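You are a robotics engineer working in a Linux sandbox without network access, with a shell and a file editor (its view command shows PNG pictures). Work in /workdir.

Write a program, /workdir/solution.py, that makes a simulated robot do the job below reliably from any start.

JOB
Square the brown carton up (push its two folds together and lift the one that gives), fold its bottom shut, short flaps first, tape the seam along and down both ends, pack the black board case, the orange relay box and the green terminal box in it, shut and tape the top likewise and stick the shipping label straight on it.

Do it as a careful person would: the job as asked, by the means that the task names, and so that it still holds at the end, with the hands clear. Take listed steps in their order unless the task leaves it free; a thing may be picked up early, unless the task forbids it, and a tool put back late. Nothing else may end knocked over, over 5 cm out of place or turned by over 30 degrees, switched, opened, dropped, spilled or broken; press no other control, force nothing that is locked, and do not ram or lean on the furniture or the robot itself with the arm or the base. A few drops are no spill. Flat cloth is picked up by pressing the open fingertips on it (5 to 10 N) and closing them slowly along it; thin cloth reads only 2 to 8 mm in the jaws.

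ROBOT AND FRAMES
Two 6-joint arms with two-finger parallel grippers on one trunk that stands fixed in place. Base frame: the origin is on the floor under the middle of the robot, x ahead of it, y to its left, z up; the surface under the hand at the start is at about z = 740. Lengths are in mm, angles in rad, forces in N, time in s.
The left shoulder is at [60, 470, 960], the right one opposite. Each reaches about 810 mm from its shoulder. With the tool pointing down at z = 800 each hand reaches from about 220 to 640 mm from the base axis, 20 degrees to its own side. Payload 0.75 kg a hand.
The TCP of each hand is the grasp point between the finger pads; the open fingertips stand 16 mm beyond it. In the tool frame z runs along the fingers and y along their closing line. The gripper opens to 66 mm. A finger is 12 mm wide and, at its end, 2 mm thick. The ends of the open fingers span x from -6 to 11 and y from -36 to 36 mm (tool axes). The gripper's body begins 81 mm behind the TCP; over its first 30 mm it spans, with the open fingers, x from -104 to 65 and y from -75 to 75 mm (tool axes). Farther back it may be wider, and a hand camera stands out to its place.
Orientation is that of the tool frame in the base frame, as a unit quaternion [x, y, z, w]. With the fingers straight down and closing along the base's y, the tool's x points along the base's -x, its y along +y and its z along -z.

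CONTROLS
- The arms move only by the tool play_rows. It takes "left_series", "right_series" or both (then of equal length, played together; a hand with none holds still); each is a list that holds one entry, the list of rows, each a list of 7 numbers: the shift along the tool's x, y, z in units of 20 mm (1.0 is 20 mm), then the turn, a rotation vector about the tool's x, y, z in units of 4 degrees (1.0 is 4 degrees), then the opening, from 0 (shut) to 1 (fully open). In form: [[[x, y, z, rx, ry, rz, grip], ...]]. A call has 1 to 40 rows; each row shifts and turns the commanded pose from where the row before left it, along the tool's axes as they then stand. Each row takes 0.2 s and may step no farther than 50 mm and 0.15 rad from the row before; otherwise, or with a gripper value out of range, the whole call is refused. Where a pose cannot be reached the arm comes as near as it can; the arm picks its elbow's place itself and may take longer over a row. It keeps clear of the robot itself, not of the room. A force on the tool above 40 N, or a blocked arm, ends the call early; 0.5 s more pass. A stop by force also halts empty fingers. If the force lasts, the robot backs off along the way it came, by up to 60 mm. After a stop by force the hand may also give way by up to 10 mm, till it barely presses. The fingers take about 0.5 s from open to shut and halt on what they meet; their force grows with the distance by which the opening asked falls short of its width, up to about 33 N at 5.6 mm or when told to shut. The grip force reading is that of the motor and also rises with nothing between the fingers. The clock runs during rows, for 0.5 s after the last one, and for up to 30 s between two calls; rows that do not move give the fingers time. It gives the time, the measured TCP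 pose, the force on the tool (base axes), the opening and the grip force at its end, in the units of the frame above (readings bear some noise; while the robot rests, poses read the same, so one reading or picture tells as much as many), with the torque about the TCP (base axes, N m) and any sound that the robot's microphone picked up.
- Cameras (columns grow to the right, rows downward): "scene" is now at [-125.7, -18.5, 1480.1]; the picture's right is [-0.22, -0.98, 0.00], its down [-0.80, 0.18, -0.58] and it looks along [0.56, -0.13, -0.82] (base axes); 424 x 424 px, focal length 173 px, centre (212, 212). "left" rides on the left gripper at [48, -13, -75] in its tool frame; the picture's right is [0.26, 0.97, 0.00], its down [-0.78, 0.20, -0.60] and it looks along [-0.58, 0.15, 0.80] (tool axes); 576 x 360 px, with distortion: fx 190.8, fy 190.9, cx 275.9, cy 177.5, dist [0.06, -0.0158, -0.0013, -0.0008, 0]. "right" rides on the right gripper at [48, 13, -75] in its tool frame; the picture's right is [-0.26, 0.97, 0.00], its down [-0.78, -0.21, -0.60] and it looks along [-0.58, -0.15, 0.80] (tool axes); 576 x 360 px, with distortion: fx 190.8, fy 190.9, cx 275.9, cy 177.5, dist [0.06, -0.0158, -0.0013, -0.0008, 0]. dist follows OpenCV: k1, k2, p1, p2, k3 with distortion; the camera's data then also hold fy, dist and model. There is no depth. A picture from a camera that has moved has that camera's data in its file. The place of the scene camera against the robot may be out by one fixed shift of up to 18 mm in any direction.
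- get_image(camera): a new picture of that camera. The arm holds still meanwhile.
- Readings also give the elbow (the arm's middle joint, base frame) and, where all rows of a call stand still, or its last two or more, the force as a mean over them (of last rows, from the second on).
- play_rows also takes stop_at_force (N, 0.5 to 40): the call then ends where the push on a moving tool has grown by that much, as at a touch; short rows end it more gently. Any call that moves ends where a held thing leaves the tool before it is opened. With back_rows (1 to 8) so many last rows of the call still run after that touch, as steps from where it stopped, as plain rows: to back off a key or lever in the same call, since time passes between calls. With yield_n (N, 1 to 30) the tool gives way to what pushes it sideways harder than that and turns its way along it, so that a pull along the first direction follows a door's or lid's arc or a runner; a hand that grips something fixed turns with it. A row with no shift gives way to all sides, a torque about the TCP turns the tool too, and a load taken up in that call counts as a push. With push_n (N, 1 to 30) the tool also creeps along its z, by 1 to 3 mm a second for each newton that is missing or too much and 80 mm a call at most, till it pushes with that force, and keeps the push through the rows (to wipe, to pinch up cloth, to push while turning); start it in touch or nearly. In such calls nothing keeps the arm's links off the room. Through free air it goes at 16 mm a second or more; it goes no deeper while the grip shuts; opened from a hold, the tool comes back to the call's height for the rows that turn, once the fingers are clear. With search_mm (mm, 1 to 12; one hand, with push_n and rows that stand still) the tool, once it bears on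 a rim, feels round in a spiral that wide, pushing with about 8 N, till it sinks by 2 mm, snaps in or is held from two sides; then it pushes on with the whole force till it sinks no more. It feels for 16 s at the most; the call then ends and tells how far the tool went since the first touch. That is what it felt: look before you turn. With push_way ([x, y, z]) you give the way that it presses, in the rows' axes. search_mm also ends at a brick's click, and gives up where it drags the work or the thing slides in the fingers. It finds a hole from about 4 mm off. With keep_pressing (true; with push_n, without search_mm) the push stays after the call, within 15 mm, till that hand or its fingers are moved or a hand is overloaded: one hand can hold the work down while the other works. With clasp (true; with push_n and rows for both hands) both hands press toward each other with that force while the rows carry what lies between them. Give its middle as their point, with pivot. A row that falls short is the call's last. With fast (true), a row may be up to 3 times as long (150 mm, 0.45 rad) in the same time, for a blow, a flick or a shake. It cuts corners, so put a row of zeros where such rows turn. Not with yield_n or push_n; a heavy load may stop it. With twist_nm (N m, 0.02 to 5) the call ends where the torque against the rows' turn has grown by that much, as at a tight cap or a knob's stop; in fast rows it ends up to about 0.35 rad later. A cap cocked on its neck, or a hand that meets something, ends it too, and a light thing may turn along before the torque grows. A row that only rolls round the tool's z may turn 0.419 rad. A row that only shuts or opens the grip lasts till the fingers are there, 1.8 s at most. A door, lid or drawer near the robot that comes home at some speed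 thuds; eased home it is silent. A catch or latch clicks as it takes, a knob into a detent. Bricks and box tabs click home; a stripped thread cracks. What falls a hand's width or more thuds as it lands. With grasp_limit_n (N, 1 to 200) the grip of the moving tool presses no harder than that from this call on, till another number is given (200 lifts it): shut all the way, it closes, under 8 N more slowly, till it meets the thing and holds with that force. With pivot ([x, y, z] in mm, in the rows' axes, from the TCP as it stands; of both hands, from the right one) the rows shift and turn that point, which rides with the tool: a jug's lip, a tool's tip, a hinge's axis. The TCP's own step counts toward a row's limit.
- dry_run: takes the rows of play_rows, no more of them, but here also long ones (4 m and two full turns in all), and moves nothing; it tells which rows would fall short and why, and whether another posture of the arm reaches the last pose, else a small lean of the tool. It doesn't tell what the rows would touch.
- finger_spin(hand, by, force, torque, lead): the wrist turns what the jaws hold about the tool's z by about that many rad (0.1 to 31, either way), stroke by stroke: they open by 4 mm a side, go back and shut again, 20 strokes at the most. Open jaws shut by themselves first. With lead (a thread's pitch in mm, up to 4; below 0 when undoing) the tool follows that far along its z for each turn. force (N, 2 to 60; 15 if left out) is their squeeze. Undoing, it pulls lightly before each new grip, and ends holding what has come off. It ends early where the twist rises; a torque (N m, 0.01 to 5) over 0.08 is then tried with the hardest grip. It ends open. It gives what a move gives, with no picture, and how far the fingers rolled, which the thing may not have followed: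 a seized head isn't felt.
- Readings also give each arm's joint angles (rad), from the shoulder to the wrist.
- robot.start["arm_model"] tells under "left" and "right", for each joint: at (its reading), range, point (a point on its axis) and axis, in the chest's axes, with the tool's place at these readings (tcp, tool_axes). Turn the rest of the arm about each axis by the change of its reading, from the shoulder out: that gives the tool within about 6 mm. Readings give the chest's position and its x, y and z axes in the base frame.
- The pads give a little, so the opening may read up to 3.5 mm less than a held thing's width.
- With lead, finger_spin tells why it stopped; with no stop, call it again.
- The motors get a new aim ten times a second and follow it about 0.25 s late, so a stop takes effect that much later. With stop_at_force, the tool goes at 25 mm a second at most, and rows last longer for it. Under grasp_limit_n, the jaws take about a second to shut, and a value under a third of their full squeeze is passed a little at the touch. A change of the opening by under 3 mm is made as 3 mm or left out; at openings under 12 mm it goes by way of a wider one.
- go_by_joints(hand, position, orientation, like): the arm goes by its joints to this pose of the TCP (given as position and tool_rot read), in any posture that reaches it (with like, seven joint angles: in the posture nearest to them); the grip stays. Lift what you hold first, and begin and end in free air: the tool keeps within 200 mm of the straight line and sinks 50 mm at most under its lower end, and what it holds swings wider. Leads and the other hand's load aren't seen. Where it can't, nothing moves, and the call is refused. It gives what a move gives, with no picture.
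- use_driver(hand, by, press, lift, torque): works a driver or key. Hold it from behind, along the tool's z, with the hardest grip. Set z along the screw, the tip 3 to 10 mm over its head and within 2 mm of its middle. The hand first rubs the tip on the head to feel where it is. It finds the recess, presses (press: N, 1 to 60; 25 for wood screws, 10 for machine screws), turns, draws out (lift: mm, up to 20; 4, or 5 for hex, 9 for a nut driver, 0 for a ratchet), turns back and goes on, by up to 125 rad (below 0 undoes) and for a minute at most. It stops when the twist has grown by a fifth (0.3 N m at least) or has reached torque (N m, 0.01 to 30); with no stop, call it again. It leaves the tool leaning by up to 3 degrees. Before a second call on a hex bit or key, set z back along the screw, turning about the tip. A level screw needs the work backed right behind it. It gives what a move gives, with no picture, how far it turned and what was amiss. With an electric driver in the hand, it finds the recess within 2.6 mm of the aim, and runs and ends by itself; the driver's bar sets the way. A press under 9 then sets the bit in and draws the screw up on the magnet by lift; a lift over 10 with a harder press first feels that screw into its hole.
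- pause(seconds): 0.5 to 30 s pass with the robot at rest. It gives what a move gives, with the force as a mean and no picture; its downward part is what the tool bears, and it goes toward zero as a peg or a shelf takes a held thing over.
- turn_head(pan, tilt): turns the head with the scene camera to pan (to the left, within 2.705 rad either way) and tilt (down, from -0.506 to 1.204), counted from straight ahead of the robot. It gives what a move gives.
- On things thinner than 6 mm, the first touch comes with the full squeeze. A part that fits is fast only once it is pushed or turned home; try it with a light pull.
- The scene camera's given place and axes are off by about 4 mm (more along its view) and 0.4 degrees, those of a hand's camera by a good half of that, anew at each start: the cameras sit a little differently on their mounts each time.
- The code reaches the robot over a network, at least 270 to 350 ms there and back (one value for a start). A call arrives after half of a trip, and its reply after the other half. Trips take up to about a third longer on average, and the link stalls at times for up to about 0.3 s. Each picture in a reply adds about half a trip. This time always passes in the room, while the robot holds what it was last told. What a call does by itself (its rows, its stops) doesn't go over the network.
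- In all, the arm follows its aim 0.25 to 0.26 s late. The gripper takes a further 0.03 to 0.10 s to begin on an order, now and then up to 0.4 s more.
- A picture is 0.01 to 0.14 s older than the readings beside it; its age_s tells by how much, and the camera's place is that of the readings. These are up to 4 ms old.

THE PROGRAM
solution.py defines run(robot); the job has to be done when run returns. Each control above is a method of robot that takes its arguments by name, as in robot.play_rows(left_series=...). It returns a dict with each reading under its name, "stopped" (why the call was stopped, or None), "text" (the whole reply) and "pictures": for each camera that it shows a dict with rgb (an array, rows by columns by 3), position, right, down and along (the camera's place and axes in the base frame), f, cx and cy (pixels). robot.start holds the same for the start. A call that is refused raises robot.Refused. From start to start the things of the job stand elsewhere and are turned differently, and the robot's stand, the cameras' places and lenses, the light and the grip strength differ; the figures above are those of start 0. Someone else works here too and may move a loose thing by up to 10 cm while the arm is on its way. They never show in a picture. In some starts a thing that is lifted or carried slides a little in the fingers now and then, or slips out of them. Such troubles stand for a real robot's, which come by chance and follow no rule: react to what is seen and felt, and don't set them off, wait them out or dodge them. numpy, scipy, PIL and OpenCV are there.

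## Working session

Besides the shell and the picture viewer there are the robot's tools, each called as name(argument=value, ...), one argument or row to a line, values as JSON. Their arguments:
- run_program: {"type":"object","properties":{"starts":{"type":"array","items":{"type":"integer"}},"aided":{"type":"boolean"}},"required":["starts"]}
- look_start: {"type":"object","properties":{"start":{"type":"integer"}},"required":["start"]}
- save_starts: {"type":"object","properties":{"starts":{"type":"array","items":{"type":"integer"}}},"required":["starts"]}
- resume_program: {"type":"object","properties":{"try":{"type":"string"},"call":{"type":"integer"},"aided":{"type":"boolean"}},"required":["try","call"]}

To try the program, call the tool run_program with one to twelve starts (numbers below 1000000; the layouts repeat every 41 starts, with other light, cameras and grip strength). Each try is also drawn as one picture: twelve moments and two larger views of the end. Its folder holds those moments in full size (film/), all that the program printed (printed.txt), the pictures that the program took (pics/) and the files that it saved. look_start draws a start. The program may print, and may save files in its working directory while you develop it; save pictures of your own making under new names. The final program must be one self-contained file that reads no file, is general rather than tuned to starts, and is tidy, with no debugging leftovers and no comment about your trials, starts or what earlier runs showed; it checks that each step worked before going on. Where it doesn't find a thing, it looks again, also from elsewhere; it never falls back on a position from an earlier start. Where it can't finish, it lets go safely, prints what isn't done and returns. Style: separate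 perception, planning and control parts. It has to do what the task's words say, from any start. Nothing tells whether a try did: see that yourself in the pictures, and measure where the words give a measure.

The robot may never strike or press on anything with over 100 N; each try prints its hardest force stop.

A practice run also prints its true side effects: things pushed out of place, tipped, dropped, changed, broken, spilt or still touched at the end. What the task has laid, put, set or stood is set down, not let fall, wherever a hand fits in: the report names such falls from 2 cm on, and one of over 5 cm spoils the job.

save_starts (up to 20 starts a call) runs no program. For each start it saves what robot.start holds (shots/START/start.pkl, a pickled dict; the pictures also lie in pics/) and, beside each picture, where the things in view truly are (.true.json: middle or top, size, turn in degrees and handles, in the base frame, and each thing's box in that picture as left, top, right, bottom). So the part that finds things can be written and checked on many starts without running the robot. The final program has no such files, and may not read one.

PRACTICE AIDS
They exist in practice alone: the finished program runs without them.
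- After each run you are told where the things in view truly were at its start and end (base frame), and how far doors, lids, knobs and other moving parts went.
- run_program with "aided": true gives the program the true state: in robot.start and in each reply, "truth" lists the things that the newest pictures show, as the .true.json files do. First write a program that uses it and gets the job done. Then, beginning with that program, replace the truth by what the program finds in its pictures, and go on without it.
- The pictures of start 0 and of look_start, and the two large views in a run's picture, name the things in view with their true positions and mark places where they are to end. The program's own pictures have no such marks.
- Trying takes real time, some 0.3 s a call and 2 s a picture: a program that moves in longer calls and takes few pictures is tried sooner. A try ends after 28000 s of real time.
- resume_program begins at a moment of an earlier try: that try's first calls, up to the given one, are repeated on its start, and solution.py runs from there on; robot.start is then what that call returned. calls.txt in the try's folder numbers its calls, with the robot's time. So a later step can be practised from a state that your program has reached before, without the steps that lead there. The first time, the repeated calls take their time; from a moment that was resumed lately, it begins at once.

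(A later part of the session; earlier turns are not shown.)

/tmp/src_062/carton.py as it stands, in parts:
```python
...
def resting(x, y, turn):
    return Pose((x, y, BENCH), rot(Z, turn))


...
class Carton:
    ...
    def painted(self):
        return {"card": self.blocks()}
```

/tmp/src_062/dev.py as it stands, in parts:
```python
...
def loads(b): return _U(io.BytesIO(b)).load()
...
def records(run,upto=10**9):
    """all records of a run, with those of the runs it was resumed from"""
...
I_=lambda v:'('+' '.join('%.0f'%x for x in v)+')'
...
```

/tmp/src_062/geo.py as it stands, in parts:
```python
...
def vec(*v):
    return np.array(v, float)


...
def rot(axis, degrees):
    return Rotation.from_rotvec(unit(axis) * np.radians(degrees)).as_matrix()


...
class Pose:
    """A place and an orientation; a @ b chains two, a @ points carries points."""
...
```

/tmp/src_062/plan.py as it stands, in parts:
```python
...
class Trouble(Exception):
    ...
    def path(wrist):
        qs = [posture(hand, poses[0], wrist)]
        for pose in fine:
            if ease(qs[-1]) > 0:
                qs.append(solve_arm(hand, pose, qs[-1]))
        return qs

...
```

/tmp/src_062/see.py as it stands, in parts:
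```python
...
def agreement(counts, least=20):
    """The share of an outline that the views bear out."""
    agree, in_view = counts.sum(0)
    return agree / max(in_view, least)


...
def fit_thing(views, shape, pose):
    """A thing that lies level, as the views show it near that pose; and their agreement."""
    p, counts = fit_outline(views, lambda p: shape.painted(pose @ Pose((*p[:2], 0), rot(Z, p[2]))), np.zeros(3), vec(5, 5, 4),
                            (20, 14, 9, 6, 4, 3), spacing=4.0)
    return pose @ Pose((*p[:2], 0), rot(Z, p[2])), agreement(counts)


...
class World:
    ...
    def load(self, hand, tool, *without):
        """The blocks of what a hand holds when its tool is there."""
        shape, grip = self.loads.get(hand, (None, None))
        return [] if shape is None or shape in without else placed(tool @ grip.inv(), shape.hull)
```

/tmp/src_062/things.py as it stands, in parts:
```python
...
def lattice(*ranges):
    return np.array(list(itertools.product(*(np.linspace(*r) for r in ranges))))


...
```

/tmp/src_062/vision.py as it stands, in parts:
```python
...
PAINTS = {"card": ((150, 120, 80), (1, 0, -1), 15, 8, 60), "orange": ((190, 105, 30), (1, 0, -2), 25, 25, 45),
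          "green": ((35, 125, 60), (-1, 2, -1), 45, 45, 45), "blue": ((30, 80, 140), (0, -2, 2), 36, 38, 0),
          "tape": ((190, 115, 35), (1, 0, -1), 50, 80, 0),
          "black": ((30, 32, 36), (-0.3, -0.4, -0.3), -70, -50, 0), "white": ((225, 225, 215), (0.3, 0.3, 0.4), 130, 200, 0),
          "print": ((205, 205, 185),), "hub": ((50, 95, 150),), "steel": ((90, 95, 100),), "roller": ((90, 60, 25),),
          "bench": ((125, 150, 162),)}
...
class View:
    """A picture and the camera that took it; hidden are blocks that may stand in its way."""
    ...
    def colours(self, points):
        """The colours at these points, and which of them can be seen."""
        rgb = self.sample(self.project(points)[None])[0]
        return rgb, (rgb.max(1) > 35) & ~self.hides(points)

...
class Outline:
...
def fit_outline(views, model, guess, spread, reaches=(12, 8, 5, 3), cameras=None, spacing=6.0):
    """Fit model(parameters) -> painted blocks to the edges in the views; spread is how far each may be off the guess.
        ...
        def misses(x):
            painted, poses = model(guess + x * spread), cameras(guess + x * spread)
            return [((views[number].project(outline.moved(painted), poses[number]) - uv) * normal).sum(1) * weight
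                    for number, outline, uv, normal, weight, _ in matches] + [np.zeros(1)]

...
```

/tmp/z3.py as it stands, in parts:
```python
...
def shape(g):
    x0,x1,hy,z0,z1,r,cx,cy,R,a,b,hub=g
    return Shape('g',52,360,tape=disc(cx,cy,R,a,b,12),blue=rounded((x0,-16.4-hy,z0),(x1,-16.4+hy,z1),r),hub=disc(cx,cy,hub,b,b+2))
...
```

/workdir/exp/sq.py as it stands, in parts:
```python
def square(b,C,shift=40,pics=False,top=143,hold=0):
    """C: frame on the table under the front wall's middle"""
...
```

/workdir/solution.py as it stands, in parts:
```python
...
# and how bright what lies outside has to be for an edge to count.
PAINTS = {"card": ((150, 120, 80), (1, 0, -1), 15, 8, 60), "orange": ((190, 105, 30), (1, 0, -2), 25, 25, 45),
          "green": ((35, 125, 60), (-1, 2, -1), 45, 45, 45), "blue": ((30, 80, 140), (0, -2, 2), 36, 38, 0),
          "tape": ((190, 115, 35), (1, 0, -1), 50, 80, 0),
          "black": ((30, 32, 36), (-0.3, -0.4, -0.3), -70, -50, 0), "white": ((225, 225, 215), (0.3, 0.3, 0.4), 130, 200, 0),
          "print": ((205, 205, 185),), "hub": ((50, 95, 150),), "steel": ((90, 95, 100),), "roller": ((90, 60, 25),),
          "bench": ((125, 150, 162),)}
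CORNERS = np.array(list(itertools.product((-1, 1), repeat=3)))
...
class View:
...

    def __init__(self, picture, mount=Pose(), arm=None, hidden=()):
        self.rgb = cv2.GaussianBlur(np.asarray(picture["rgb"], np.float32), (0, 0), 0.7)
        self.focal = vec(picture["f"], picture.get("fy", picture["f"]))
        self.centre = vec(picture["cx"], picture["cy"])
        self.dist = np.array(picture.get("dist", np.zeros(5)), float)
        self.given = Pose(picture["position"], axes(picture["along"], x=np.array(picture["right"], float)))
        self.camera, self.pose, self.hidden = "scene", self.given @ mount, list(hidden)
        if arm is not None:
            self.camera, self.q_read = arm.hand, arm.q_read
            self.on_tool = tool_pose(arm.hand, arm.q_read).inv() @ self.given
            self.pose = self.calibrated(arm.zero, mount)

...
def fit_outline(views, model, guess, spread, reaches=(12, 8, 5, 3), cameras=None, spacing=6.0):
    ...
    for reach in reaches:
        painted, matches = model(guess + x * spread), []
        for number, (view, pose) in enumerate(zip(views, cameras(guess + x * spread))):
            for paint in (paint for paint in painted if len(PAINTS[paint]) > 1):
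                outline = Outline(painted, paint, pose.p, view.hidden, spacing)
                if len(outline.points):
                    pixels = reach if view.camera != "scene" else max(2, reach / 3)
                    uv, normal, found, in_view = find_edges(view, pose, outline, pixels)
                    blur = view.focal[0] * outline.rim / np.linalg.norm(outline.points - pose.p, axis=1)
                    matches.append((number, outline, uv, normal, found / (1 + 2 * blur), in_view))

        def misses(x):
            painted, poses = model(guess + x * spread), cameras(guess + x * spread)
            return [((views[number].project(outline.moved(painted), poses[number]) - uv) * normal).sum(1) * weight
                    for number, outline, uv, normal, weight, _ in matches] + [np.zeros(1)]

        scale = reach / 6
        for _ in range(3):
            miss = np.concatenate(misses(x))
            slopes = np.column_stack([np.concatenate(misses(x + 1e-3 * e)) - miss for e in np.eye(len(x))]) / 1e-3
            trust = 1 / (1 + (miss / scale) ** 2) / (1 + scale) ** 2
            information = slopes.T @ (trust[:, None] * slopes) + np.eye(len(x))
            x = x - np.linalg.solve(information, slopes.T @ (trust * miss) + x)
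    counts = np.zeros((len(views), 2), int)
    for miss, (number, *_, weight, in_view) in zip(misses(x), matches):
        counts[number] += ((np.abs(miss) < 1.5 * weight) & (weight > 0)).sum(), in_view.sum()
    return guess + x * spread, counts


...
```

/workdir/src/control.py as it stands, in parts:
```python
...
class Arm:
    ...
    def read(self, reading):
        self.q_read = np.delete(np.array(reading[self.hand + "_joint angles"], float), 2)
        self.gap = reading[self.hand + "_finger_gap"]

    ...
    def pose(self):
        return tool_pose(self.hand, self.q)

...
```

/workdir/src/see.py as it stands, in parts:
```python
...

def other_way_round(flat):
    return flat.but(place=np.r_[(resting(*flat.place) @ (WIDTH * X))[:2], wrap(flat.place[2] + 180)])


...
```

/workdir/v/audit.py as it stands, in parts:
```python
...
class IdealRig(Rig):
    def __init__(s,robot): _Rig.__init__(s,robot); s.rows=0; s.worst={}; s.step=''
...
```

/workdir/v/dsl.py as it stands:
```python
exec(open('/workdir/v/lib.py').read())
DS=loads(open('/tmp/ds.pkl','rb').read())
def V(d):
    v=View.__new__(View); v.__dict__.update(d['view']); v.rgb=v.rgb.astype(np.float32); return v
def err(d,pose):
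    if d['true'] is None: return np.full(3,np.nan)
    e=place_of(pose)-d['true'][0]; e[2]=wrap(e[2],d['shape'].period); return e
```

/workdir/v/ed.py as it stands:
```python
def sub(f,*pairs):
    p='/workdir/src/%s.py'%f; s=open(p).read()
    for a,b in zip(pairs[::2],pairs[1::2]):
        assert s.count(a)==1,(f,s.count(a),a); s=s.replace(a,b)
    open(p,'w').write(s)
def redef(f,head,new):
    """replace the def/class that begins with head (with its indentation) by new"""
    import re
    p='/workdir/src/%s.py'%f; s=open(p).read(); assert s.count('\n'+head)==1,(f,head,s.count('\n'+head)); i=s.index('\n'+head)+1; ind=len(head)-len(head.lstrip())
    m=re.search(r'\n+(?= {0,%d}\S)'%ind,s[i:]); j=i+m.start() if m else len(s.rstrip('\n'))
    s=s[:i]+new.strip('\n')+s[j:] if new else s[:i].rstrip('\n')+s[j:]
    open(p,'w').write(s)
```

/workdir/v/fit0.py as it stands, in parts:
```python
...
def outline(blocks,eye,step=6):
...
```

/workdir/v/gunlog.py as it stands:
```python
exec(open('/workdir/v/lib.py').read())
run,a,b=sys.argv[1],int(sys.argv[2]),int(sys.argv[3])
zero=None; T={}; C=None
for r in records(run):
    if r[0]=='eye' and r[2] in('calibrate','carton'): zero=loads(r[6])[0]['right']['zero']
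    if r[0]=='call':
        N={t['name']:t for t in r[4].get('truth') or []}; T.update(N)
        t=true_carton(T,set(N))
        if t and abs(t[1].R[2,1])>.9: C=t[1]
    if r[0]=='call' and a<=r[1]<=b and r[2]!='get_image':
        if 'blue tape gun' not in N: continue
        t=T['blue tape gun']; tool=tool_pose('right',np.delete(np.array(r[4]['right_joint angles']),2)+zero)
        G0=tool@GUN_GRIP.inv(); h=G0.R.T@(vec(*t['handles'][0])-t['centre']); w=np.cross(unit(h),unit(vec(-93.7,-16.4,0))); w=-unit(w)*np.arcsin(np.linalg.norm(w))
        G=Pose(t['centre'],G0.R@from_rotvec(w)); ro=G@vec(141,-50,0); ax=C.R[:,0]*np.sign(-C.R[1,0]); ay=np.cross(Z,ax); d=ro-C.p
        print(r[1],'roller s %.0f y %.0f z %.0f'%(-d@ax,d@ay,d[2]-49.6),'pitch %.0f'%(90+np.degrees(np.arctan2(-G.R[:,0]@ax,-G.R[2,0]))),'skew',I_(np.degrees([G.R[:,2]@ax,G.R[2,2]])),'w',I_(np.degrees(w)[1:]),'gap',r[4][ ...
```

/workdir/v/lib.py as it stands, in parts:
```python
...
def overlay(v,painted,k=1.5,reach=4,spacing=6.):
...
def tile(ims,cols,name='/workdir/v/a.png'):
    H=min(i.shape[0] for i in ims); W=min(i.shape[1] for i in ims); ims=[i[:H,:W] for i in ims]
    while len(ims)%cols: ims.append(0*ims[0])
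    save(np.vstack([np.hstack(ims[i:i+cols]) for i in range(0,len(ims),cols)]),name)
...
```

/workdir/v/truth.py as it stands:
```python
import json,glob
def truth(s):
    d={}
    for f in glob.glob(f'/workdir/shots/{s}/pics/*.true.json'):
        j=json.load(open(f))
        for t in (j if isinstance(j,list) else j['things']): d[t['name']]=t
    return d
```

```bash
cd /workdir && python3 v/show.py 65_2 2 1.3 183 184 185 174 z600 @400,-100,900; ./lg 65_2 149 165 | grep -v "^#[0-9]* \(scene\|left\|right\)$" | cut -c1-175; ./lg 65_5 170 206 | grep -v "^#[0-9]* \(scene\|left\|right\)$" | cut -c1-175 | tail -28
```

```text
[174, 183, 184, 185]
03:23:14
== 065_start2
*149 carton bu (383 -170 -64) a86 (-0 1 1 -0) err(2 2 0 0) a87 f0.93 f0.33
@4 fold its bottom shut (#149, 354 s, cpu 26)
*150 carton bu (383 -170 -64) a86 (0 1 1 45) err(2 2 0 0) a87 f0.93 f0.94 f0.76 f0.70 f0.72 f0.59
*151 carton bu (382 -170 -64) a86 (1 1 1 45) err(1 2 0 0) a87 f0.94
#152 L(322 497 1270) e(-2 0 2)0
#153 L(386 -6 972) e(-2 1 -1)0
#154 L(390 -7 975) e(3 -0 2)1
#155 L(390 -8 975) e(2 -1 2)1
#156 L(385 -7 972) e(-2 -0 -1)1
#157 L(401 -59 965) e(-11 -2 -7)2 F(-13 18 2) R(473 -177 980) e(2 -2 -4)1 F(-2 -6 7) g2.6 |carton (330 -237 864) y-65 t90 LB=23 Lw=101
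#158 L(413 -83 957) e(-11 -3 2)2 F(-12 19 10) R(480 -186 979) e(8 -12 -5)2 F(4 -6 8) g2.9 BB=-4 LB=44 Lw=97
#159 L(421 -81 917) e(-3 -1 -3)1 F(1 -0 6) R(476 -183 979) e(5 -8 -5)1 F(3 -2 8) g2.4 |carton (322 -222 864) y-65 t90 LB=102 Lw=92
#160 L(424 -79 917) e(1 1 -4)0 F(2 -1 9) g2.9 |carton (317 -215 864) y-65 t90 LB=99 Lw=89
#161 R(470 -175 977) e(-2 -0 -7)1
#162 R(486 -208 1007) e(-3 3 -7)1
*163 carton bu (390 -182 -64) a89 (0 2 2 92) err(3 2 0 0) a89 f0.96
#164 R(486 -208 1007) e(-3 2 -7)1
#165 R(469 -312 976) e(0 -1 2)0
#180 L(430 -86 915) e(-7 -5 -6)1 F(-5 2 8) g2.7 R(411 -235 923) e(1 2 2)1 F(1 0 11) RB=94
#181 L(426 -86 918) e(-5 -2 -4)3 F(-2 4 15) g8.1 |carton (316 -192 864) y-67 t90 BB=31 RB=97
#182 R(432 -296 984) e(-1 1 -0)0
*183 carton bu (386 -170 -66) a88 (-2 90 34 92) err(-2 -6 0 0) a87 f0.83
#184 R(301 -249 982) e(-1 1 0)0
#185 R(301 -249 980) e(-1 1 -2)0
#186 R(302 -250 984) e(1 -0 2)0
#187 R(303 -251 982) e(2 -1 0)0
#188 R(304 -251 981) e(0 -1 -1)0
#189 L(428 -85 917) e(-4 -1 -4)3 F(1 5 12) g8.1 R(360 -224 970) e(2 -3 -3)1 F(-11 -5 3) FB=43
#190 L(434 -84 921) e(-2 -2 1)1 F(-3 12 11) g3.0 |carton (319 -195 864) y-66 t90 BB=12 LB=92 RB=93
#191 L(433 -85 920) e(-3 -3 -0)1 F(-3 3 12) g3.0 R(382 -218 930) e(5 -5 -1)1 F(-5 -5 8) FB=90
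#192 L(434 -85 921) e(-2 -3 1)1 g3.0 R(383 -219 930) e(6 -5 -1)1 F(-4 -4 16)
#193 L(446 -79 923) e(10 3 3)1
#194 L(404 -32 972) e(-3 -2 -1)0 |carton (314 -195 864) y-62 t90 RB=90
*195 carton bu (381 -166 -62) a87 (90 90 13 92) err(-2 -5 0 -0) a88 f0.87
#196 L(402 -31 972) e(-5 -1 -2)1
#197 L(388 -98 1027) e(0 -0 -2)0
#198 L(387 -99 1036) e(-2 -1 7)1
#199 L(390 -97 1025) e(1 1 -4)0
#200 L(388 -97 1024) e(-1 1 -5)1
#201 L(388 -99 989) e(0 -1 0)0
#202 L(350 -118 958) e(-6 -3 -6)1 F(4 0 8) R(379 -213 930) e(2 0 -1)1 F(-8 -3 14) BB=60
#203 L(345 -122 930) e(-9 -6 -0)1 F(-3 1 17) R(380 -213 930) e(3 1 -1)1 F(2 1 16) BB=90
#204 L(345 -122 930) e(-9 -6 -0)1 F(-7 11 27) R(381 -213 930) e(4 1 -1)1 F(5 1 8)
#205 R(391 -270 997) e(0 0 -3)0
*206 carton bu (381 -166 -62) a88 (90 90 90 92) err(-2 -5 0 -0) a88 f0.94
@5 tape its bottom (#206, 502 s, cpu 34)
```

View /workdir/v/a.png

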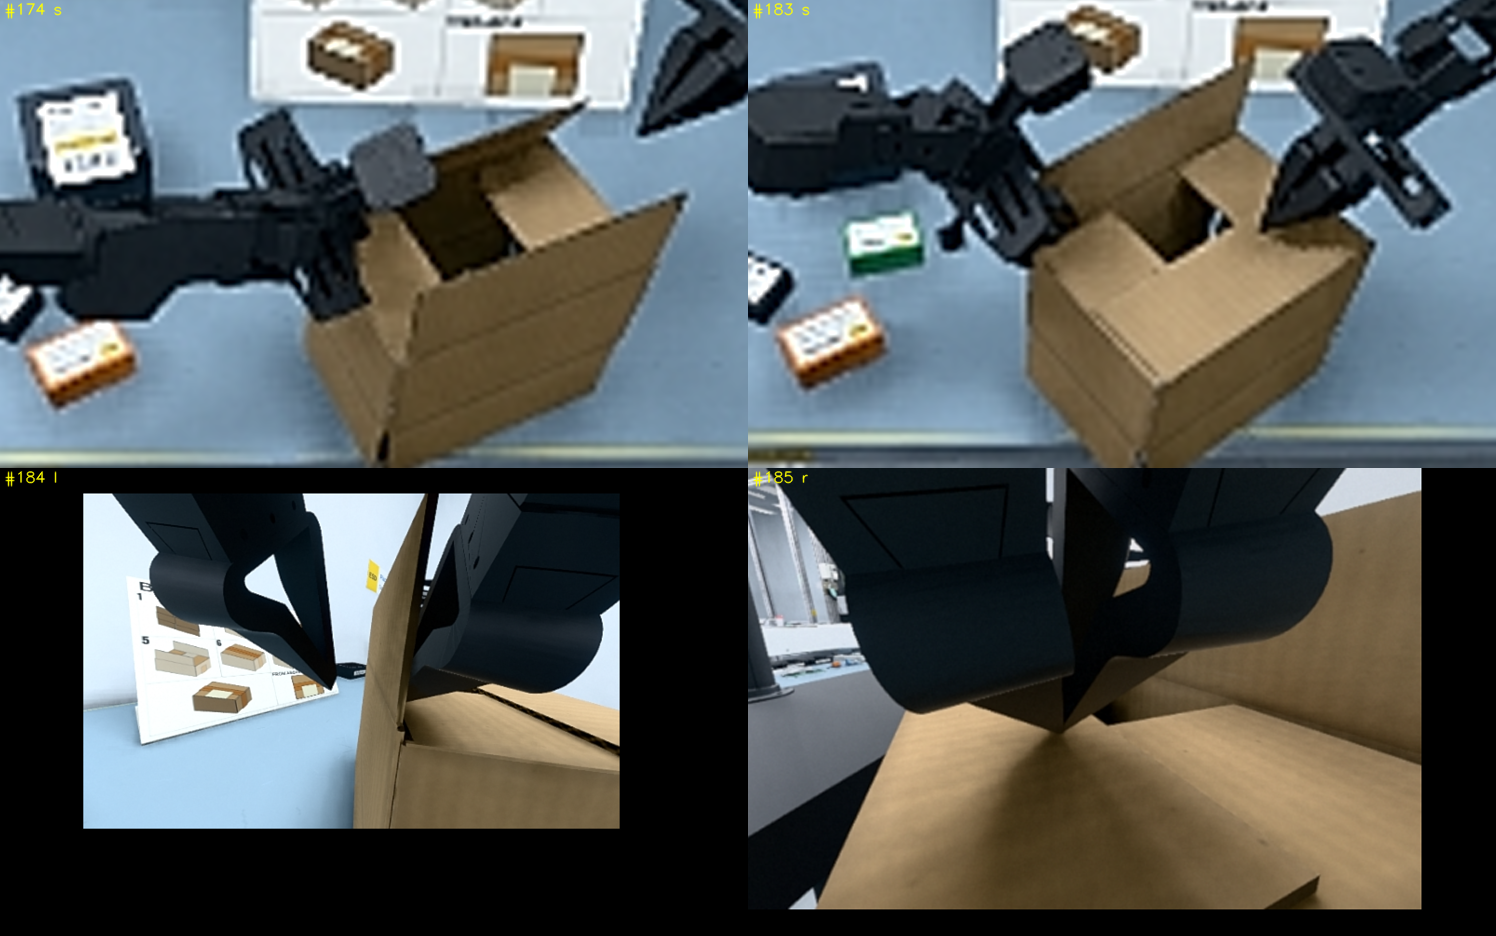

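```bash
cd /workdir && python3 v/gunlog.py 65_19 240 290; ./lg 65_19 262 290 | grep -v "^#[0-9]* \(scene\|left\|right\)$" | cut -c1-175; ./lg 65_14 100 129 | grep -v "^#[0-9]* \(scene\|left\|right\)$" | cut -c1-150
```

```text
244 roller s -50 y 3 z 21 pitch 77 skew (-1 0) w (1 0) gap 20.8 
245 roller s -50 y 4 z 22 pitch 76 skew (-1 0) w (0 0) gap 20.8 
246 roller s -50 y 7 z 12 pitch 75 skew (-1 -1) w (1 1) gap 20.8 rip
247 roller s -73 y 5 z 12 pitch 62 skew (-2 -1) w (1 -0) gap 20.5 rip
248 roller s -96 y 5 z 13 pitch 63 skew (-1 -1) w (1 0) gap 20.5 rip
249 roller s -129 y 2 z 0 pitch 116 skew (-0 1) w (1 0) gap 20.5 
250 roller s -138 y 1 z -15 pitch 140 skew (1 1) w (-0 -0) gap 20.5 
255 roller s -140 y 10 z -18 pitch 140 skew (-1 -1) w (0 0) gap 20.5 
256 roller s -137 y 9 z -15 pitch 142 skew (-1 -1) w (-0 0) gap 20.5 
257 roller s -128 y 10 z -24 pitch 140 skew (-2 -1) w (0 2) gap 20.8 rip
258 roller s -127 y 10 z -48 pitch 139 skew (-2 -0) w (1 2) gap 20.8 rip
259 roller s -127 y 10 z -60 pitch 139 skew (-2 -0) w (1 2) gap 21.1 
260 roller s -111 y 12 z 17 pitch 102 skew (-0 -3) w (2 1) gap 20.8 
261 roller s -103 y 11 z 18 pitch 99 skew (-0 -2) w (1 1) gap 20.8 
266 roller s -96 y 6 z 19 pitch 101 skew (-1 -1) w (2 1) gap 20.8 
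267 roller s -104 y 6 z 21 pitch 99 skew (-2 -1) w (2 1) gap 20.8 
268 roller s -101 y 6 z 11 pitch 101 skew (-2 0) w (1 0) gap 20.5 snap, rip
269 roller s -73 y 3 z 11 pitch 108 skew (-1 1) w (1 -0) gap 20.5 rip
270 roller s 24 y -3 z 11 pitch 108 skew (-1 2) w (1 -0) gap 20.5 rip, rip, rip
271 roller s 22 y -5 z 11 pitch 109 skew (-0 1) w (1 -1) gap 20.5 
273 roller s 22 y -5 z 11 pitch 109 skew (-0 1) w (1 -1) gap 20.5 
274 roller s 23 y -6 z 12 pitch 109 skew (-0 2) w (0 -1) gap 20.5 
275 roller s 23 y -6 z 12 pitch 109 skew (-0 2) w (0 -1) gap 20.5 
276 roller s 23 y -6 z 12 pitch 109 skew (-0 2) w (0 -1) gap 20.5 
277 roller s 23 y -6 z 12 pitch 109 skew (-0 2) w (0 -1) gap 20.5 
278 roller s 23 y -6 z 12 pitch 109 skew (-0 2) w (0 -1) gap 20.5 
279 roller s 22 y -4 z 11 pitch 109 skew (-0 1) w (1 -0) gap 20.5 
280 roller s 109 y -6 z 11 pitch 107 skew (-1 3) w (-1 -0) gap 20.5 
281 roller s 109 y -6 z 11 pitch 107 skew (-1 3) w (-1 -0) gap 20.5 
282 roller s 120 y -11 z 7 pitch 107 skew (0 3) w (-0 -0) gap 20.5 
283 roller s 120 y -11 z 7 pitch 107 skew (0 3) w (-0 -0) gap 20.5 
284 roller s 120 y -11 z 7 pitch 107 skew (0 3) w (-0 -0) gap 20.5 
285 roller s 120 y -11 z 7 pitch 107 skew (0 3) w (-0 -0) gap 20.5 
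286 roller s 112 y -8 z 103 pitch 107 skew (-0 2) w (-1 -1) gap 20.5 snap
287 roller s -598 y -107 z -123 pitch 30 skew (17 10) w (1 -0) gap 20.5 
288 roller s -604 y -107 z -158 pitch 27 skew (16 11) w (-0 -0) gap 20.5 
289 roller s -573 y -67 z -152 pitch 2 skew (10 56) w (2 1) gap 20.5 
290 roller s -568 y -67 z -159 pitch 3 skew (10 56) w (4 2) gap 41.6 
03:24:01
== 065_start19
*264 gun_grip (3 -1 -5)(-2 -1 -2) f0.55
*265 carton bu (377 -182 -60) a88 (90 90 90 90) err(-6 -3 0 0) a89 f0.82
#266 L(340 -135 930) e(-7 -7 -1)1 F(-2 2 25) R(470 -315 1123) e(-1 1 -6)2 F(2 0 -12) g20.8
#267 R(470 -317 1127) e(-1 -1 -1)1 F(2 -1 -10) g20.8
!#268 L(341 -135 930) e(-6 -6 -1)1 F(-3 1 24) R(474 -319 1115) e(3 -2 -1)2 F(3 2 7) g20.5 heard: snap, rip
!#269 L(341 -135 930) e(-6 -6 -1)1 F(-5 7 22) R(472 -316 1105) e(-1 6 -4)2 F(2 1 6) g20.5 heard: rip
!#270 L(341 -135 930) e(-6 -6 -0)1 F(-5 7 24) R(422 -234 1104) e(-4 5 -5)2 F(-2 -3 2) g20.5 heard: rip, rip, rip
#271 L(324 -81 981) e(1 -0 -3)0 |carton (315 -210 864) y-60 t90
*272 carton bu (376 -176 -60) a88 (90 90 90 90) err(-7 -2 0 0) a89 f0.88
#273 L(324 -81 982) e(0 0 -2)1
#274 L(393 -76 959) e(2 -3 0)0
#275 L(393 -72 961) e(2 0 2)1
#276 L(392 -70 956) e(1 2 -2)1
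#277 L(390 -73 957) e(-1 -1 -2)0
#278 L(391 -75 929) e(0 -2 1)0
#279 L(390 -76 928) e(-1 -4 -1)1 F(-6 5 23)
#280 L(391 -77 928) e(-0 -4 -0)1 F(-2 2 24) R(378 -151 1105) e(-0 0 -3)1 F(-2 -10 2) g20.5
#281 L(391 -77 928) e(-0 -4 -0)1 F(-1 2 23) R(378 -151 1105) e(-0 0 -3)1 F(-0 -9 2) g20.5
#282 L(391 -77 928) e(-0 -4 -0)1 F(-2 1 24) R(371 -143 1101) e(-7 9 -8)2 F(-2 -4 -2) g20.5
#283 L(391 -77 928) e(-0 -4 -0)1 F(-2 1 23) R(371 -143 1101) e(-7 9 -8)2 F(-2 -2 -2) g20.5
#284 L(391 -77 928) e(-0 -4 -0)1 F(-2 1 23) R(371 -143 1101) e(-7 9 -8)2 F(-2 -2 -1) g20.5
#285 L(391 -77 928) e(-0 -4 -0)1 F(-1 2 23) R(371 -143 1101) e(-7 9 -8)2 F(-2 -1 -2) g20.5
! at lay_tape:2312 < tape:2291
! Trouble: the tape does not take
!#286 R(375 -148 1197) e(-3 3 -2)1 F(-0 3 -11) g20.5 heard: snap
#287 R(480 -614 917) e(2 0 2)1 F(-7 7 0) g20.5
#288 R(482 -615 875) e(3 -1 0)2 F(-7 5 3) g20.5
#289 R(400 -646 766) e(1 -0 -3)1 g20.5
#290 R(403 -647 770) e(5 -1 2)1
03:24:01
== 065_start14
#100 R(520 -329 831) e(-1 0 -2)0
#101 R(520 -329 833) e(-1 -0 -0)0
*102 carton ly (375 -263 13) a2 (0 0 0 -0) err(-1 -10 -0 -0) a2 f0.90
#103 L(317 -171 762) e(-0 -1 2)1 F(-1 4 14) R(521 -328 764) e(0 0 2)1 F(-3 -1 16)
#104 L(373 -119 762) e(-14 -7 2)1 F(-10 10 13) R(432 -373 766) e(5 -1 3)1 F(10 2 2) |carton (367 -218 742) y-26 t0
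#105 L(386 -111 828) e(-1 1 -2)1 R(427 -372 832) e(-0 -0 -1)0 |carton (370 -215 742) y-27 t0
#106 L(324 498 1265) e(-0 1 -2)1
#107 R(324 -498 1267) e(-0 -2 -1)1
*108 carton ly (368 -225 -27) a2 (0 0 0 -0) f0.95
*109 thing tape(470 -640 -8) s0.91 f0.94
*110 thing black(382 110 82) err(0 -8 0) s0.90 f0.37
*111 thing orange(462 34 -0) err(4 -10 -0) NO s0.71 s0.48 s0.71 s0.50 s0.50
*112 thing orange(462 34 -0) err(4 -10 -0) NO s0.71 s0.49 s0.71 s0.50 s0.50
#113 L(322 499 1265) e(-2 2 -2)1
#114 L(423 19 1049) e(40 57 35)24
#115 L(382 -36 1013) e(-0 2 -1)0
*116 thing orange(463 34 -0) err(5 -10 -0) s0.86 f0.56
*117 thing green(441 -56 -4) err(-1 -9 3) s0.83 f0.42
#118 R(321 -499 1270) e(-3 -2 3)0
! Trouble: there is no clear way for the right arm
#119 L(341 -23 1055) e(1 -1 1)0
#120 R(287 -495 1312) e(1 -2 -2)0
#121 L(356 475 1256) e(32 -22 -12)20
#122 L(322 495 1267) e(-2 -1 -1)0
#123 R(323 -500 1269) e(-1 -3 1)0
*124 thing green(441 -56 -4) err(-1 -9 3) s0.85 f0.40
#125 R(434 -56 830) e(1 -1 1)0 |green (486 -53 755) y-7 t0
#126 R(435 -56 827) e(1 -1 -2)0 |green (527 -58 755) y-7 t0
#127 R(432 -56 831) e(-1 -1 2)0
#128 R(432 -55 828) e(-1 1 -1)0
*129 closely green(441 -56 -4) err(-86 2 3) NO f0.04
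```

```bash
cd /workdir && ./lg 65_19 s 286 304 | cut -c1-120; python3 v/show.py 65_19 2 1.0 272 297:299s z500 @380,-180,900
```

```text
03:24:15
== 065_start19
!#286 R(375 -148 1197) e(-3 3 -2)1 F(-0 3 -11) g20.5 heard: snap
@5 tape its bottom (#297, 754 s, cpu 46)
*298 carton bu (376 -176 -60) a88 (90 90 90 90) f0.84 f0.56 f0.57 f0.58 f0.58 f0.73
*304 carton bu (376 -176 -61) a88 (90 90 90 90) err(-5 -2 0 0) a89 f0.82
[272, 298]
```

View /workdir/v/a.png

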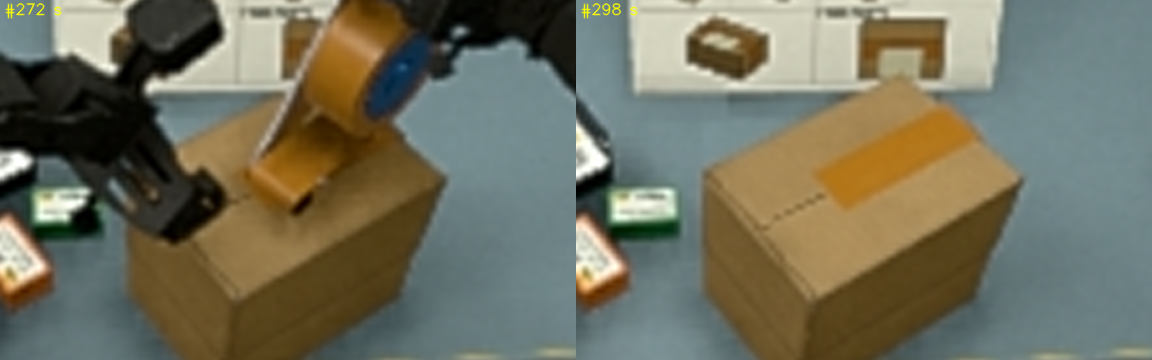

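```bash
cd /workdir && cat > /tmp/e.py <<'EOF'
import sys; sys.path.insert(0,'/workdir/v')
from ed import *
sub('vision','''                    blur = view.focal[0] * outline.rim / np.linalg.norm(outline.points - pose.p, axis=1)
                    matches.append((number, outline, uv, normal, found / (1 + 2 * blur), in_view))
''','''                    per_mm = view.focal[0] / np.linalg.norm(outline.points - pose.p, axis=1)
                    matches.append((number, outline, uv, normal, found / (1 + 2 * per_mm * outline.rim), in_view, per_mm))
''','for number, outline, uv, normal, weight, _ in matches]','for number, outline, uv, normal, weight, *_ in matches]',
'''(number, *_, weight, in_view) in zip(misses(x), matches):
        counts[number] += ((np.abs(miss) < 1.5 * weight) & (weight > 0)).sum(), in_view.sum()''',
'''(number, *_, weight, in_view, per_mm) in zip(misses(x), matches):
        counts[number] += ((np.abs(miss) < np.maximum(1.5, 2.2 * per_mm) * weight) & (weight > 0)).sum(), in_view.sum()''')
EOF
python3 /tmp/e.py; cat > /tmp/c.py <<'EOF'
exec(open('/workdir/v/dsl.py').read())
for d in DS:
    if d['name']!='closely' or d['true'] is None: continue
    if d['run']=='065_start13' and d['n']>430: continue
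    v=V(d); pose,a=fit_thing([v],d['shape'],d['last']); e0=err(d,d['last']); e=err(d,pose)
    if a<.7 or np.abs(e0[:2]).max()>15: print(d['run'][1:3]+d['run'][9:],d['n'],d['shape'].name[:3],I_(e0),I_(e),'%.2f'%a)
print(sum(d['name']=='closely' for d in DS))
EOF
python3 /tmp/c.py
```

```text
590 89 ora (-32 -43 0) (-36 -40 0) 0.22
591 70 gre (-33 -42 -1) (-29 -36 -1) 0.25
591 84 ora (2 -4 2) (-0 -4 -1) 0.69
5913 55 gre (32 -90 -8) (32 -90 -8) 0.00
595 55 tap (-4 -6 -2) (-6 -7 -2) 0.52
598 59 tap (-5 -1 -0) (-5 -1 -0) 0.60
598 305 tap (-5 -1 -1) (-10 1 -0) 0.58
598 419 tap (-5 -2 -0) (-5 -1 -0) 0.63
622 70 tap (2 0 -0) (1 2 0) 0.60
622 89 ora (13 88 2) (13 88 2) 0.00
651 70 gre (-50 -0 -2) (-48 4 -3) 0.02
651 99 ora (2 -5 2) (-1 -4 -1) 0.66
6513 202 tap (-3 -4 -1) (-4 -1 -0) 0.50
6513 219 tap (-2 -5 -1) (-5 -3 -1) 0.54
6513 394 bla (1 -1 0) (1 -2 -1) 0.29
6513 421 ora (2 0 0) (1 2 0) 0.33
6513 426 ora (2 0 0) (-1 1 0) 0.38
6514 129 gre (-86 2 3) (-86 2 3) 0.06
6514 318 tap (-3 -15 -1) (-13 -13 -2) 0.76
6519 215 tap (-10 -6 -1) (-8 -4 -1) 0.69
652 273 tap (2 0 -1) (1 2 -0) 0.63
652 444 bla (-2 1 0) (-4 2 1) 0.30
6525 248 tap (-4 -7 -0) (-9 -5 -1) 0.64
6527 238 tap (-4 5 -1) (2 6 0) 0.70
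655 55 tap (-4 -6 -1) (-6 -7 -2) 0.51
655 213 tap (-6 -5 -0) (-10 -8 -1) 0.48
658 57 tap (-5 -1 -0) (-6 -1 -0) 0.59
658 319 tap (-5 -2 -1) (-9 0 -1) 0.60
123
```

```bash
cd /workdir && cat > /tmp/c.py <<'EOF'
exec(open('/workdir/v/dsl.py').read())
ims=[]
for r,n in (('065_start13',394),('065_start13',421),('065_start2',444),('065_start5',213),('065_start8',319),('065_start13',202)):
    d=[d for d in DS if d['run']==r and d['n']==n][0]; v=V(d); pose,a=fit_thing([v],d['shape'],d['last'])
    ims.append(overlay(v,d['shape'].painted(pose),1.1,4,4.))
tile(ims,3)
EOF
python3 /tmp/c.py
```

```text
(no output)
```

View /workdir/v/a.png

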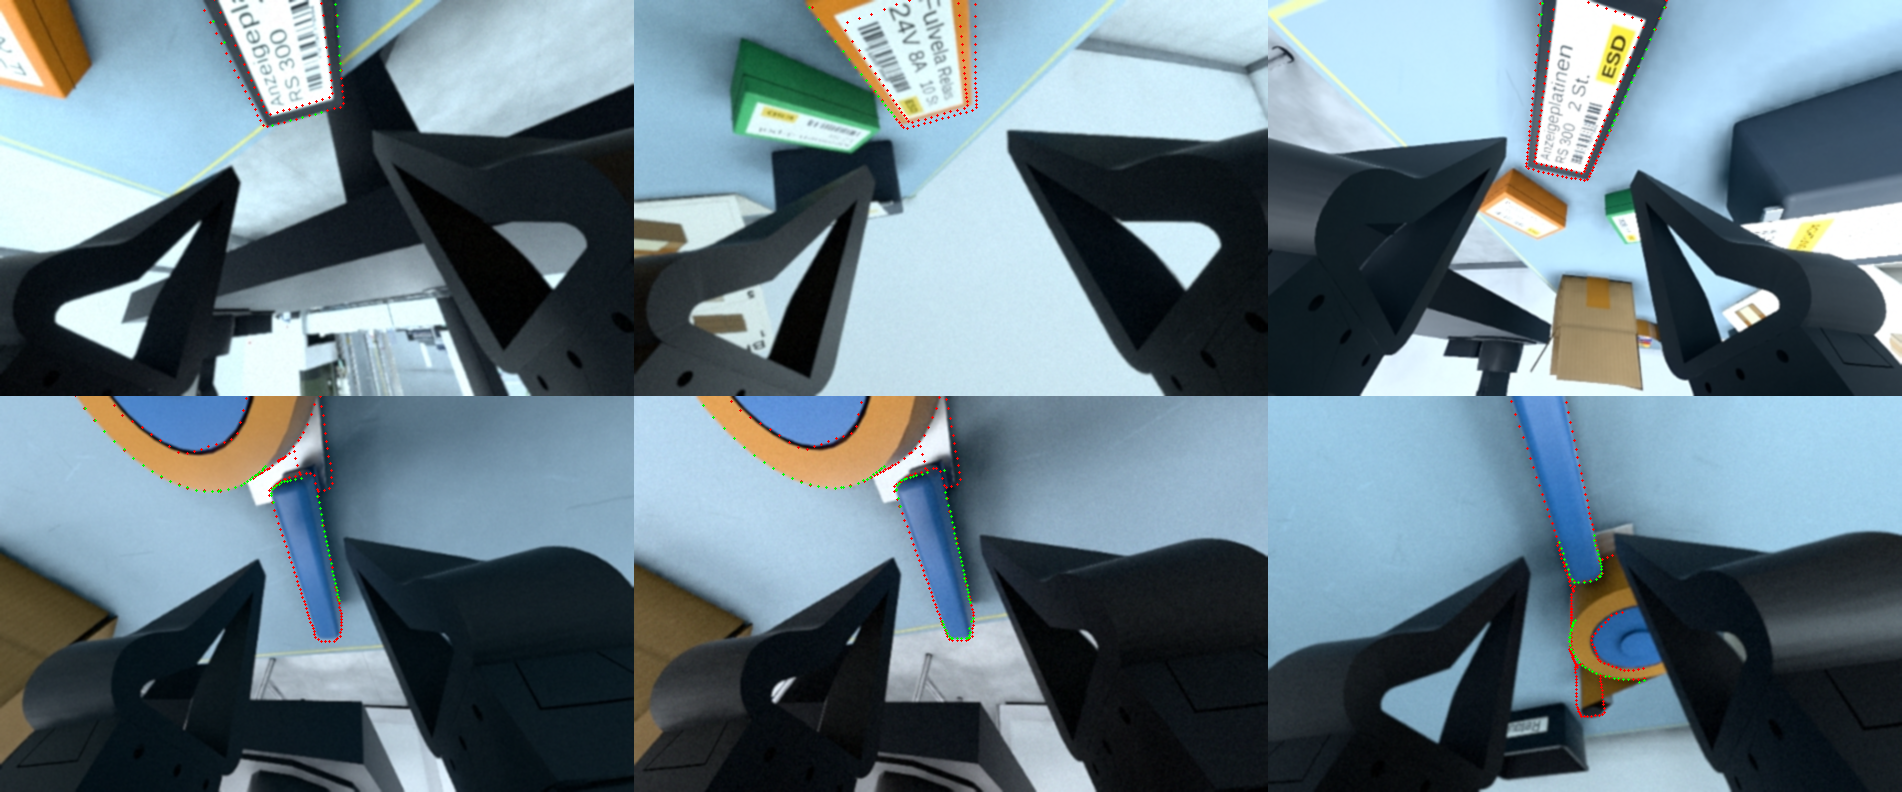

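```bash
cd /workdir && cat > /tmp/e.py <<'EOF'
import sys; sys.path.insert(0,'/workdir/v')
from ed import *
sub('vision','''    def __init__(self, picture, mount=Pose(), arm=None, hidden=()):
        self.rgb = cv2.GaussianBlur(np.asarray(picture["rgb"], np.float32), (0, 0), 0.7)
''','''    def __init__(self, picture, mount=Pose(), arm=None, gain=np.ones(3)):
        self.rgb = cv2.GaussianBlur(np.minimum(picture["rgb"] * gain, 255 * gain.min()).astype(np.float32), (0, 0), 0.7)
''','self.given @ mount, list(hidden)','self.given @ mount, []',
'"bench": ((125, 150, 162),)}','"bench": ((132, 153, 164),)}')
sub('see','def other_way_round(flat):','''def white_balance(views, flat):
    """The gains with which one camera shows the bench round the flat carton in its known colour."""
    ring = np.vstack([lattice((-130, 280, 20), (-155, 155, 2), (0, 0, 1)), lattice((-140, 290, 2), (-130, 130, 14), (0, 0, 1))])
    rgb, seen = (np.concatenate(part) for part in zip(*(view.colours(resting(*flat.place) @ ring) for view in views)))
    return PAINTS["bench"][0] / np.median(rgb[seen & (rgb[:, 2] > rgb[:, 0])], axis=0)


def other_way_round(flat):''')
EOF
python3 /tmp/e.py; cat > /tmp/g.py <<'EOF'
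exec(open('/workdir/v/lib.py').read())
G={}
for d in sorted(glob.glob('/workdir/runs/*')):
    b=os.path.basename(d)
    if int(b.split('_')[0]) not in (58,59,62,65): continue
    P=[]
    for r in records(b):
        if r[0]=='call' and r[2]=='get_image': P.append((r[3]['camera'],r[4]['pictures'][r[3]['camera']]))
        if r[0]=='eye' and r[2]=='calibrate':
            flat=loads(r[6])[2].carton
            for c in ('scene','left','right'): G[b,c]=white_balance([View(p) for cc,p in P if cc==c],flat)
            print(b,*(I_(PAINTS['bench'][0]/G[b,c]) for c in ('scene','left','right'))); break
pickle.dump(G,open('/tmp/gains.pkl','wb'))
EOF
python3 /tmp/g.py | tail -12; cat >> v/dsl.py <<'EOF'
GAINS=pickle.load(open('/tmp/gains.pkl','rb')); V0=V
def V(d):
    v=V0(d); g=GAINS[d['run'],v.camera]; v.rgb=np.minimum(v.rgb*g,255*g.min()).astype(np.float32); return v
EOF
cat > /tmp/c.py <<'EOF'
exec(open('/workdir/v/dsl.py').read())
PAINTS['orange']=((190,105,30),(1,0,-1),40,20,45); PAINTS['black']=((30,32,36),(-.3,-.4,-.3),-100,-55,0)
for d in DS:
    if d['name']!='closely' or d['true'] is None: continue
    if d['run']=='065_start13' and d['n']>430: continue
    v=V(d); pose,a=fit_thing([v],d['shape'],d['last']); e0=err(d,d['last']); e=err(d,pose)
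    if a<.7 or np.abs(e0[:2]).max()>15: print(d['run'][1:3]+d['run'][9:],d['n'],d['shape'].name[:3],I_(e0),I_(e),'%.2f'%a)
print(sum(d['name']=='closely' for d in DS))
EOF
python3 /tmp/c.py
```

```text
062_start13 (131 153 163) (120 135 147) (144 186 206)
062_start2 (135 166 178) (154 186 209) (136 163 182)
065_start1 (150 159 160) (150 170 177) (167 185 195)
065_start13 (131 153 163) (120 135 147) (147 191 215)
065_start14 (137 149 156) (134 154 165) (153 172 182)
065_start19 (119 139 140) (123 145 151) (147 168 174)
065_start2 (135 166 178) (154 186 209) (135 162 181)
065_start25 (147 175 191) (145 166 182) (158 184 200)
065_start27 (133 159 166) (142 165 170) (170 192 198)
065_start3 (158 177 182) (151 170 175) (178 206 211)
065_start5 (112 139 157) (119 148 168) (153 185 205)
065_start8 (137 159 170) (132 151 163) (153 183 204)
590 89 ora (-32 -43 0) (-36 -40 1) 0.25
591 70 gre (-33 -42 -1) (-29 -36 -0) 0.25
5913 55 gre (32 -90 -8) (32 -90 -8) 0.00
5925 74 bla (-4 -4 -1) (0 -5 -1) 0.60
622 89 ora (13 88 2) (13 88 2) 0.00
651 70 gre (-50 -0 -2) (-48 4 -3) 0.02
6513 219 tap (-2 -5 -1) (-5 -3 -0) 0.66
6513 394 bla (1 -1 0) (1 -3 -0) 0.62
6514 129 gre (-86 2 3) (-86 2 3) 0.06
6514 318 tap (-3 -15 -1) (-13 -13 -1) 0.73
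652 463 bla (-2 0 0) (-0 1 0) 0.67
6525 77 bla (-4 -4 -1) (-2 -8 0) 0.70
6527 406 bla (-1 6 1) (-10 10 0) 0.68
653 207 tap (3 -5 -0) (-0 -5 0) 0.68
653 293 tap (3 -5 -0) (-1 -5 0) 0.67
653 361 tap (2 -5 -0) (-1 -5 -0) 0.69
653 452 tap (3 -5 -0) (0 -5 -0) 0.67
123
```

```bash
cd /workdir && cat > /tmp/e.py <<'EOF'
import sys; sys.path.insert(0,'/workdir/v')
from ed import *
sub('vision','"orange": ((190, 105, 30), (1, 0, -2), 25, 25, 45)','"orange": ((190, 105, 30), (1, 0, -1), 40, 20, 45)','(-0.3, -0.4, -0.3), -70, -50, 0)','(-0.3, -0.4, -0.3), -100, -55, 0)')
EOF
python3 /tmp/e.py; cat > /tmp/c.py <<'EOF'
exec(open('/workdir/v/dsl.py').read())
import collections
def fit2(views,shape,pose,sp):
    p,c=fit_outline(views,lambda p:shape.painted(pose@Pose(p[:3],rot(Z,p[3]))),np.zeros(4),vec(*sp),(20,14,9,6,4,3),spacing=4.)
    return pose@Pose((*p[:2],0),rot(Z,p[3])),agreement(c)
D=[d for d in DS if d['name']=='closely' and d['true'] is not None and not(d['run']=='065_start13' and d['n']>430) and np.abs(err(d,d['last'])[:2]).max()<20]
for sp in (None,(5,5,.01,4),(5,5,2,4),(3,3,2,3),(3,3,3,3)):
    E=collections.defaultdict(list); A=[]
    for d in D:
        pose,a=(d['last'],1) if sp is None else fit2([V(d)],d['shape'],d['last'],sp); E[d['run'],d['view']['camera']].append((d,err(d,pose))); A.append(a)
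    R=collections.defaultdict(list)
    for k,l in E.items():
        m=np.median([err(d,d['last']) for d in D if d['run']==k[0]],0); m[2]=0
        for d,e in l: r=rot(Z,-d['true'][0][2])@np.r_[(e-m)[:2],0]; R[d['shape'].name[:3]].append((r[0],r[1],e[2]))
    print(sp,min(A),*('%s rms%s max%s'%(k,np.sqrt(np.mean(np.square(v),0)),I_(np.abs(v).max(0))) for k,v in R.items()))
EOF
python3 /tmp/c.py
```

```text
None 1 tap rms[1.6 2.  1. ] max(4 5 3) bla rms[1.4 1.6 0.7] max(3 3 1) ora rms[1.6 2.3 1.3] max(6 8 3) gre rms[2.3 2.3 1.7] max(6 7 3)
(5, 5, 0.01, 4) 0.6 tap rms[4.6 1.9 0.8] max(12 5 2) bla rms[3.4 3.3 0.6] max(9 5 1) ora rms[2.3 3.7 0.8] max(5 10 2) gre rms[3.1 2.6 0.6] max(8 6 1)
(5, 5, 2, 4) 0.6666666666666666 tap rms[4.2 2.  0.9] max(12 4 2) bla rms[1.9 3.  0.5] max(4 5 1) ora rms[1.8 3.7 0.7] max(4 10 1) gre rms[3.6 2.6 0.6] max(8 6 1)
(3, 3, 2, 3) 0.6666666666666666 tap rms[4.  1.9 0.9] max(12 4 2) bla rms[1.8 3.  0.5] max(4 5 1) ora rms[1.8 3.7 0.7] max(4 10 1) gre rms[3.5 2.6 0.6] max(8 6 1)
(3, 3, 3, 3) 0.6666666666666666 tap rms[3.9 2.  0.9] max(12 4 2) bla rms[1.9 3.  0.5] max(4 5 1) ora rms[1.8 3.7 0.7] max(4 10 1) gre rms[3.5 2.6 0.6] max(8 6 1)
```

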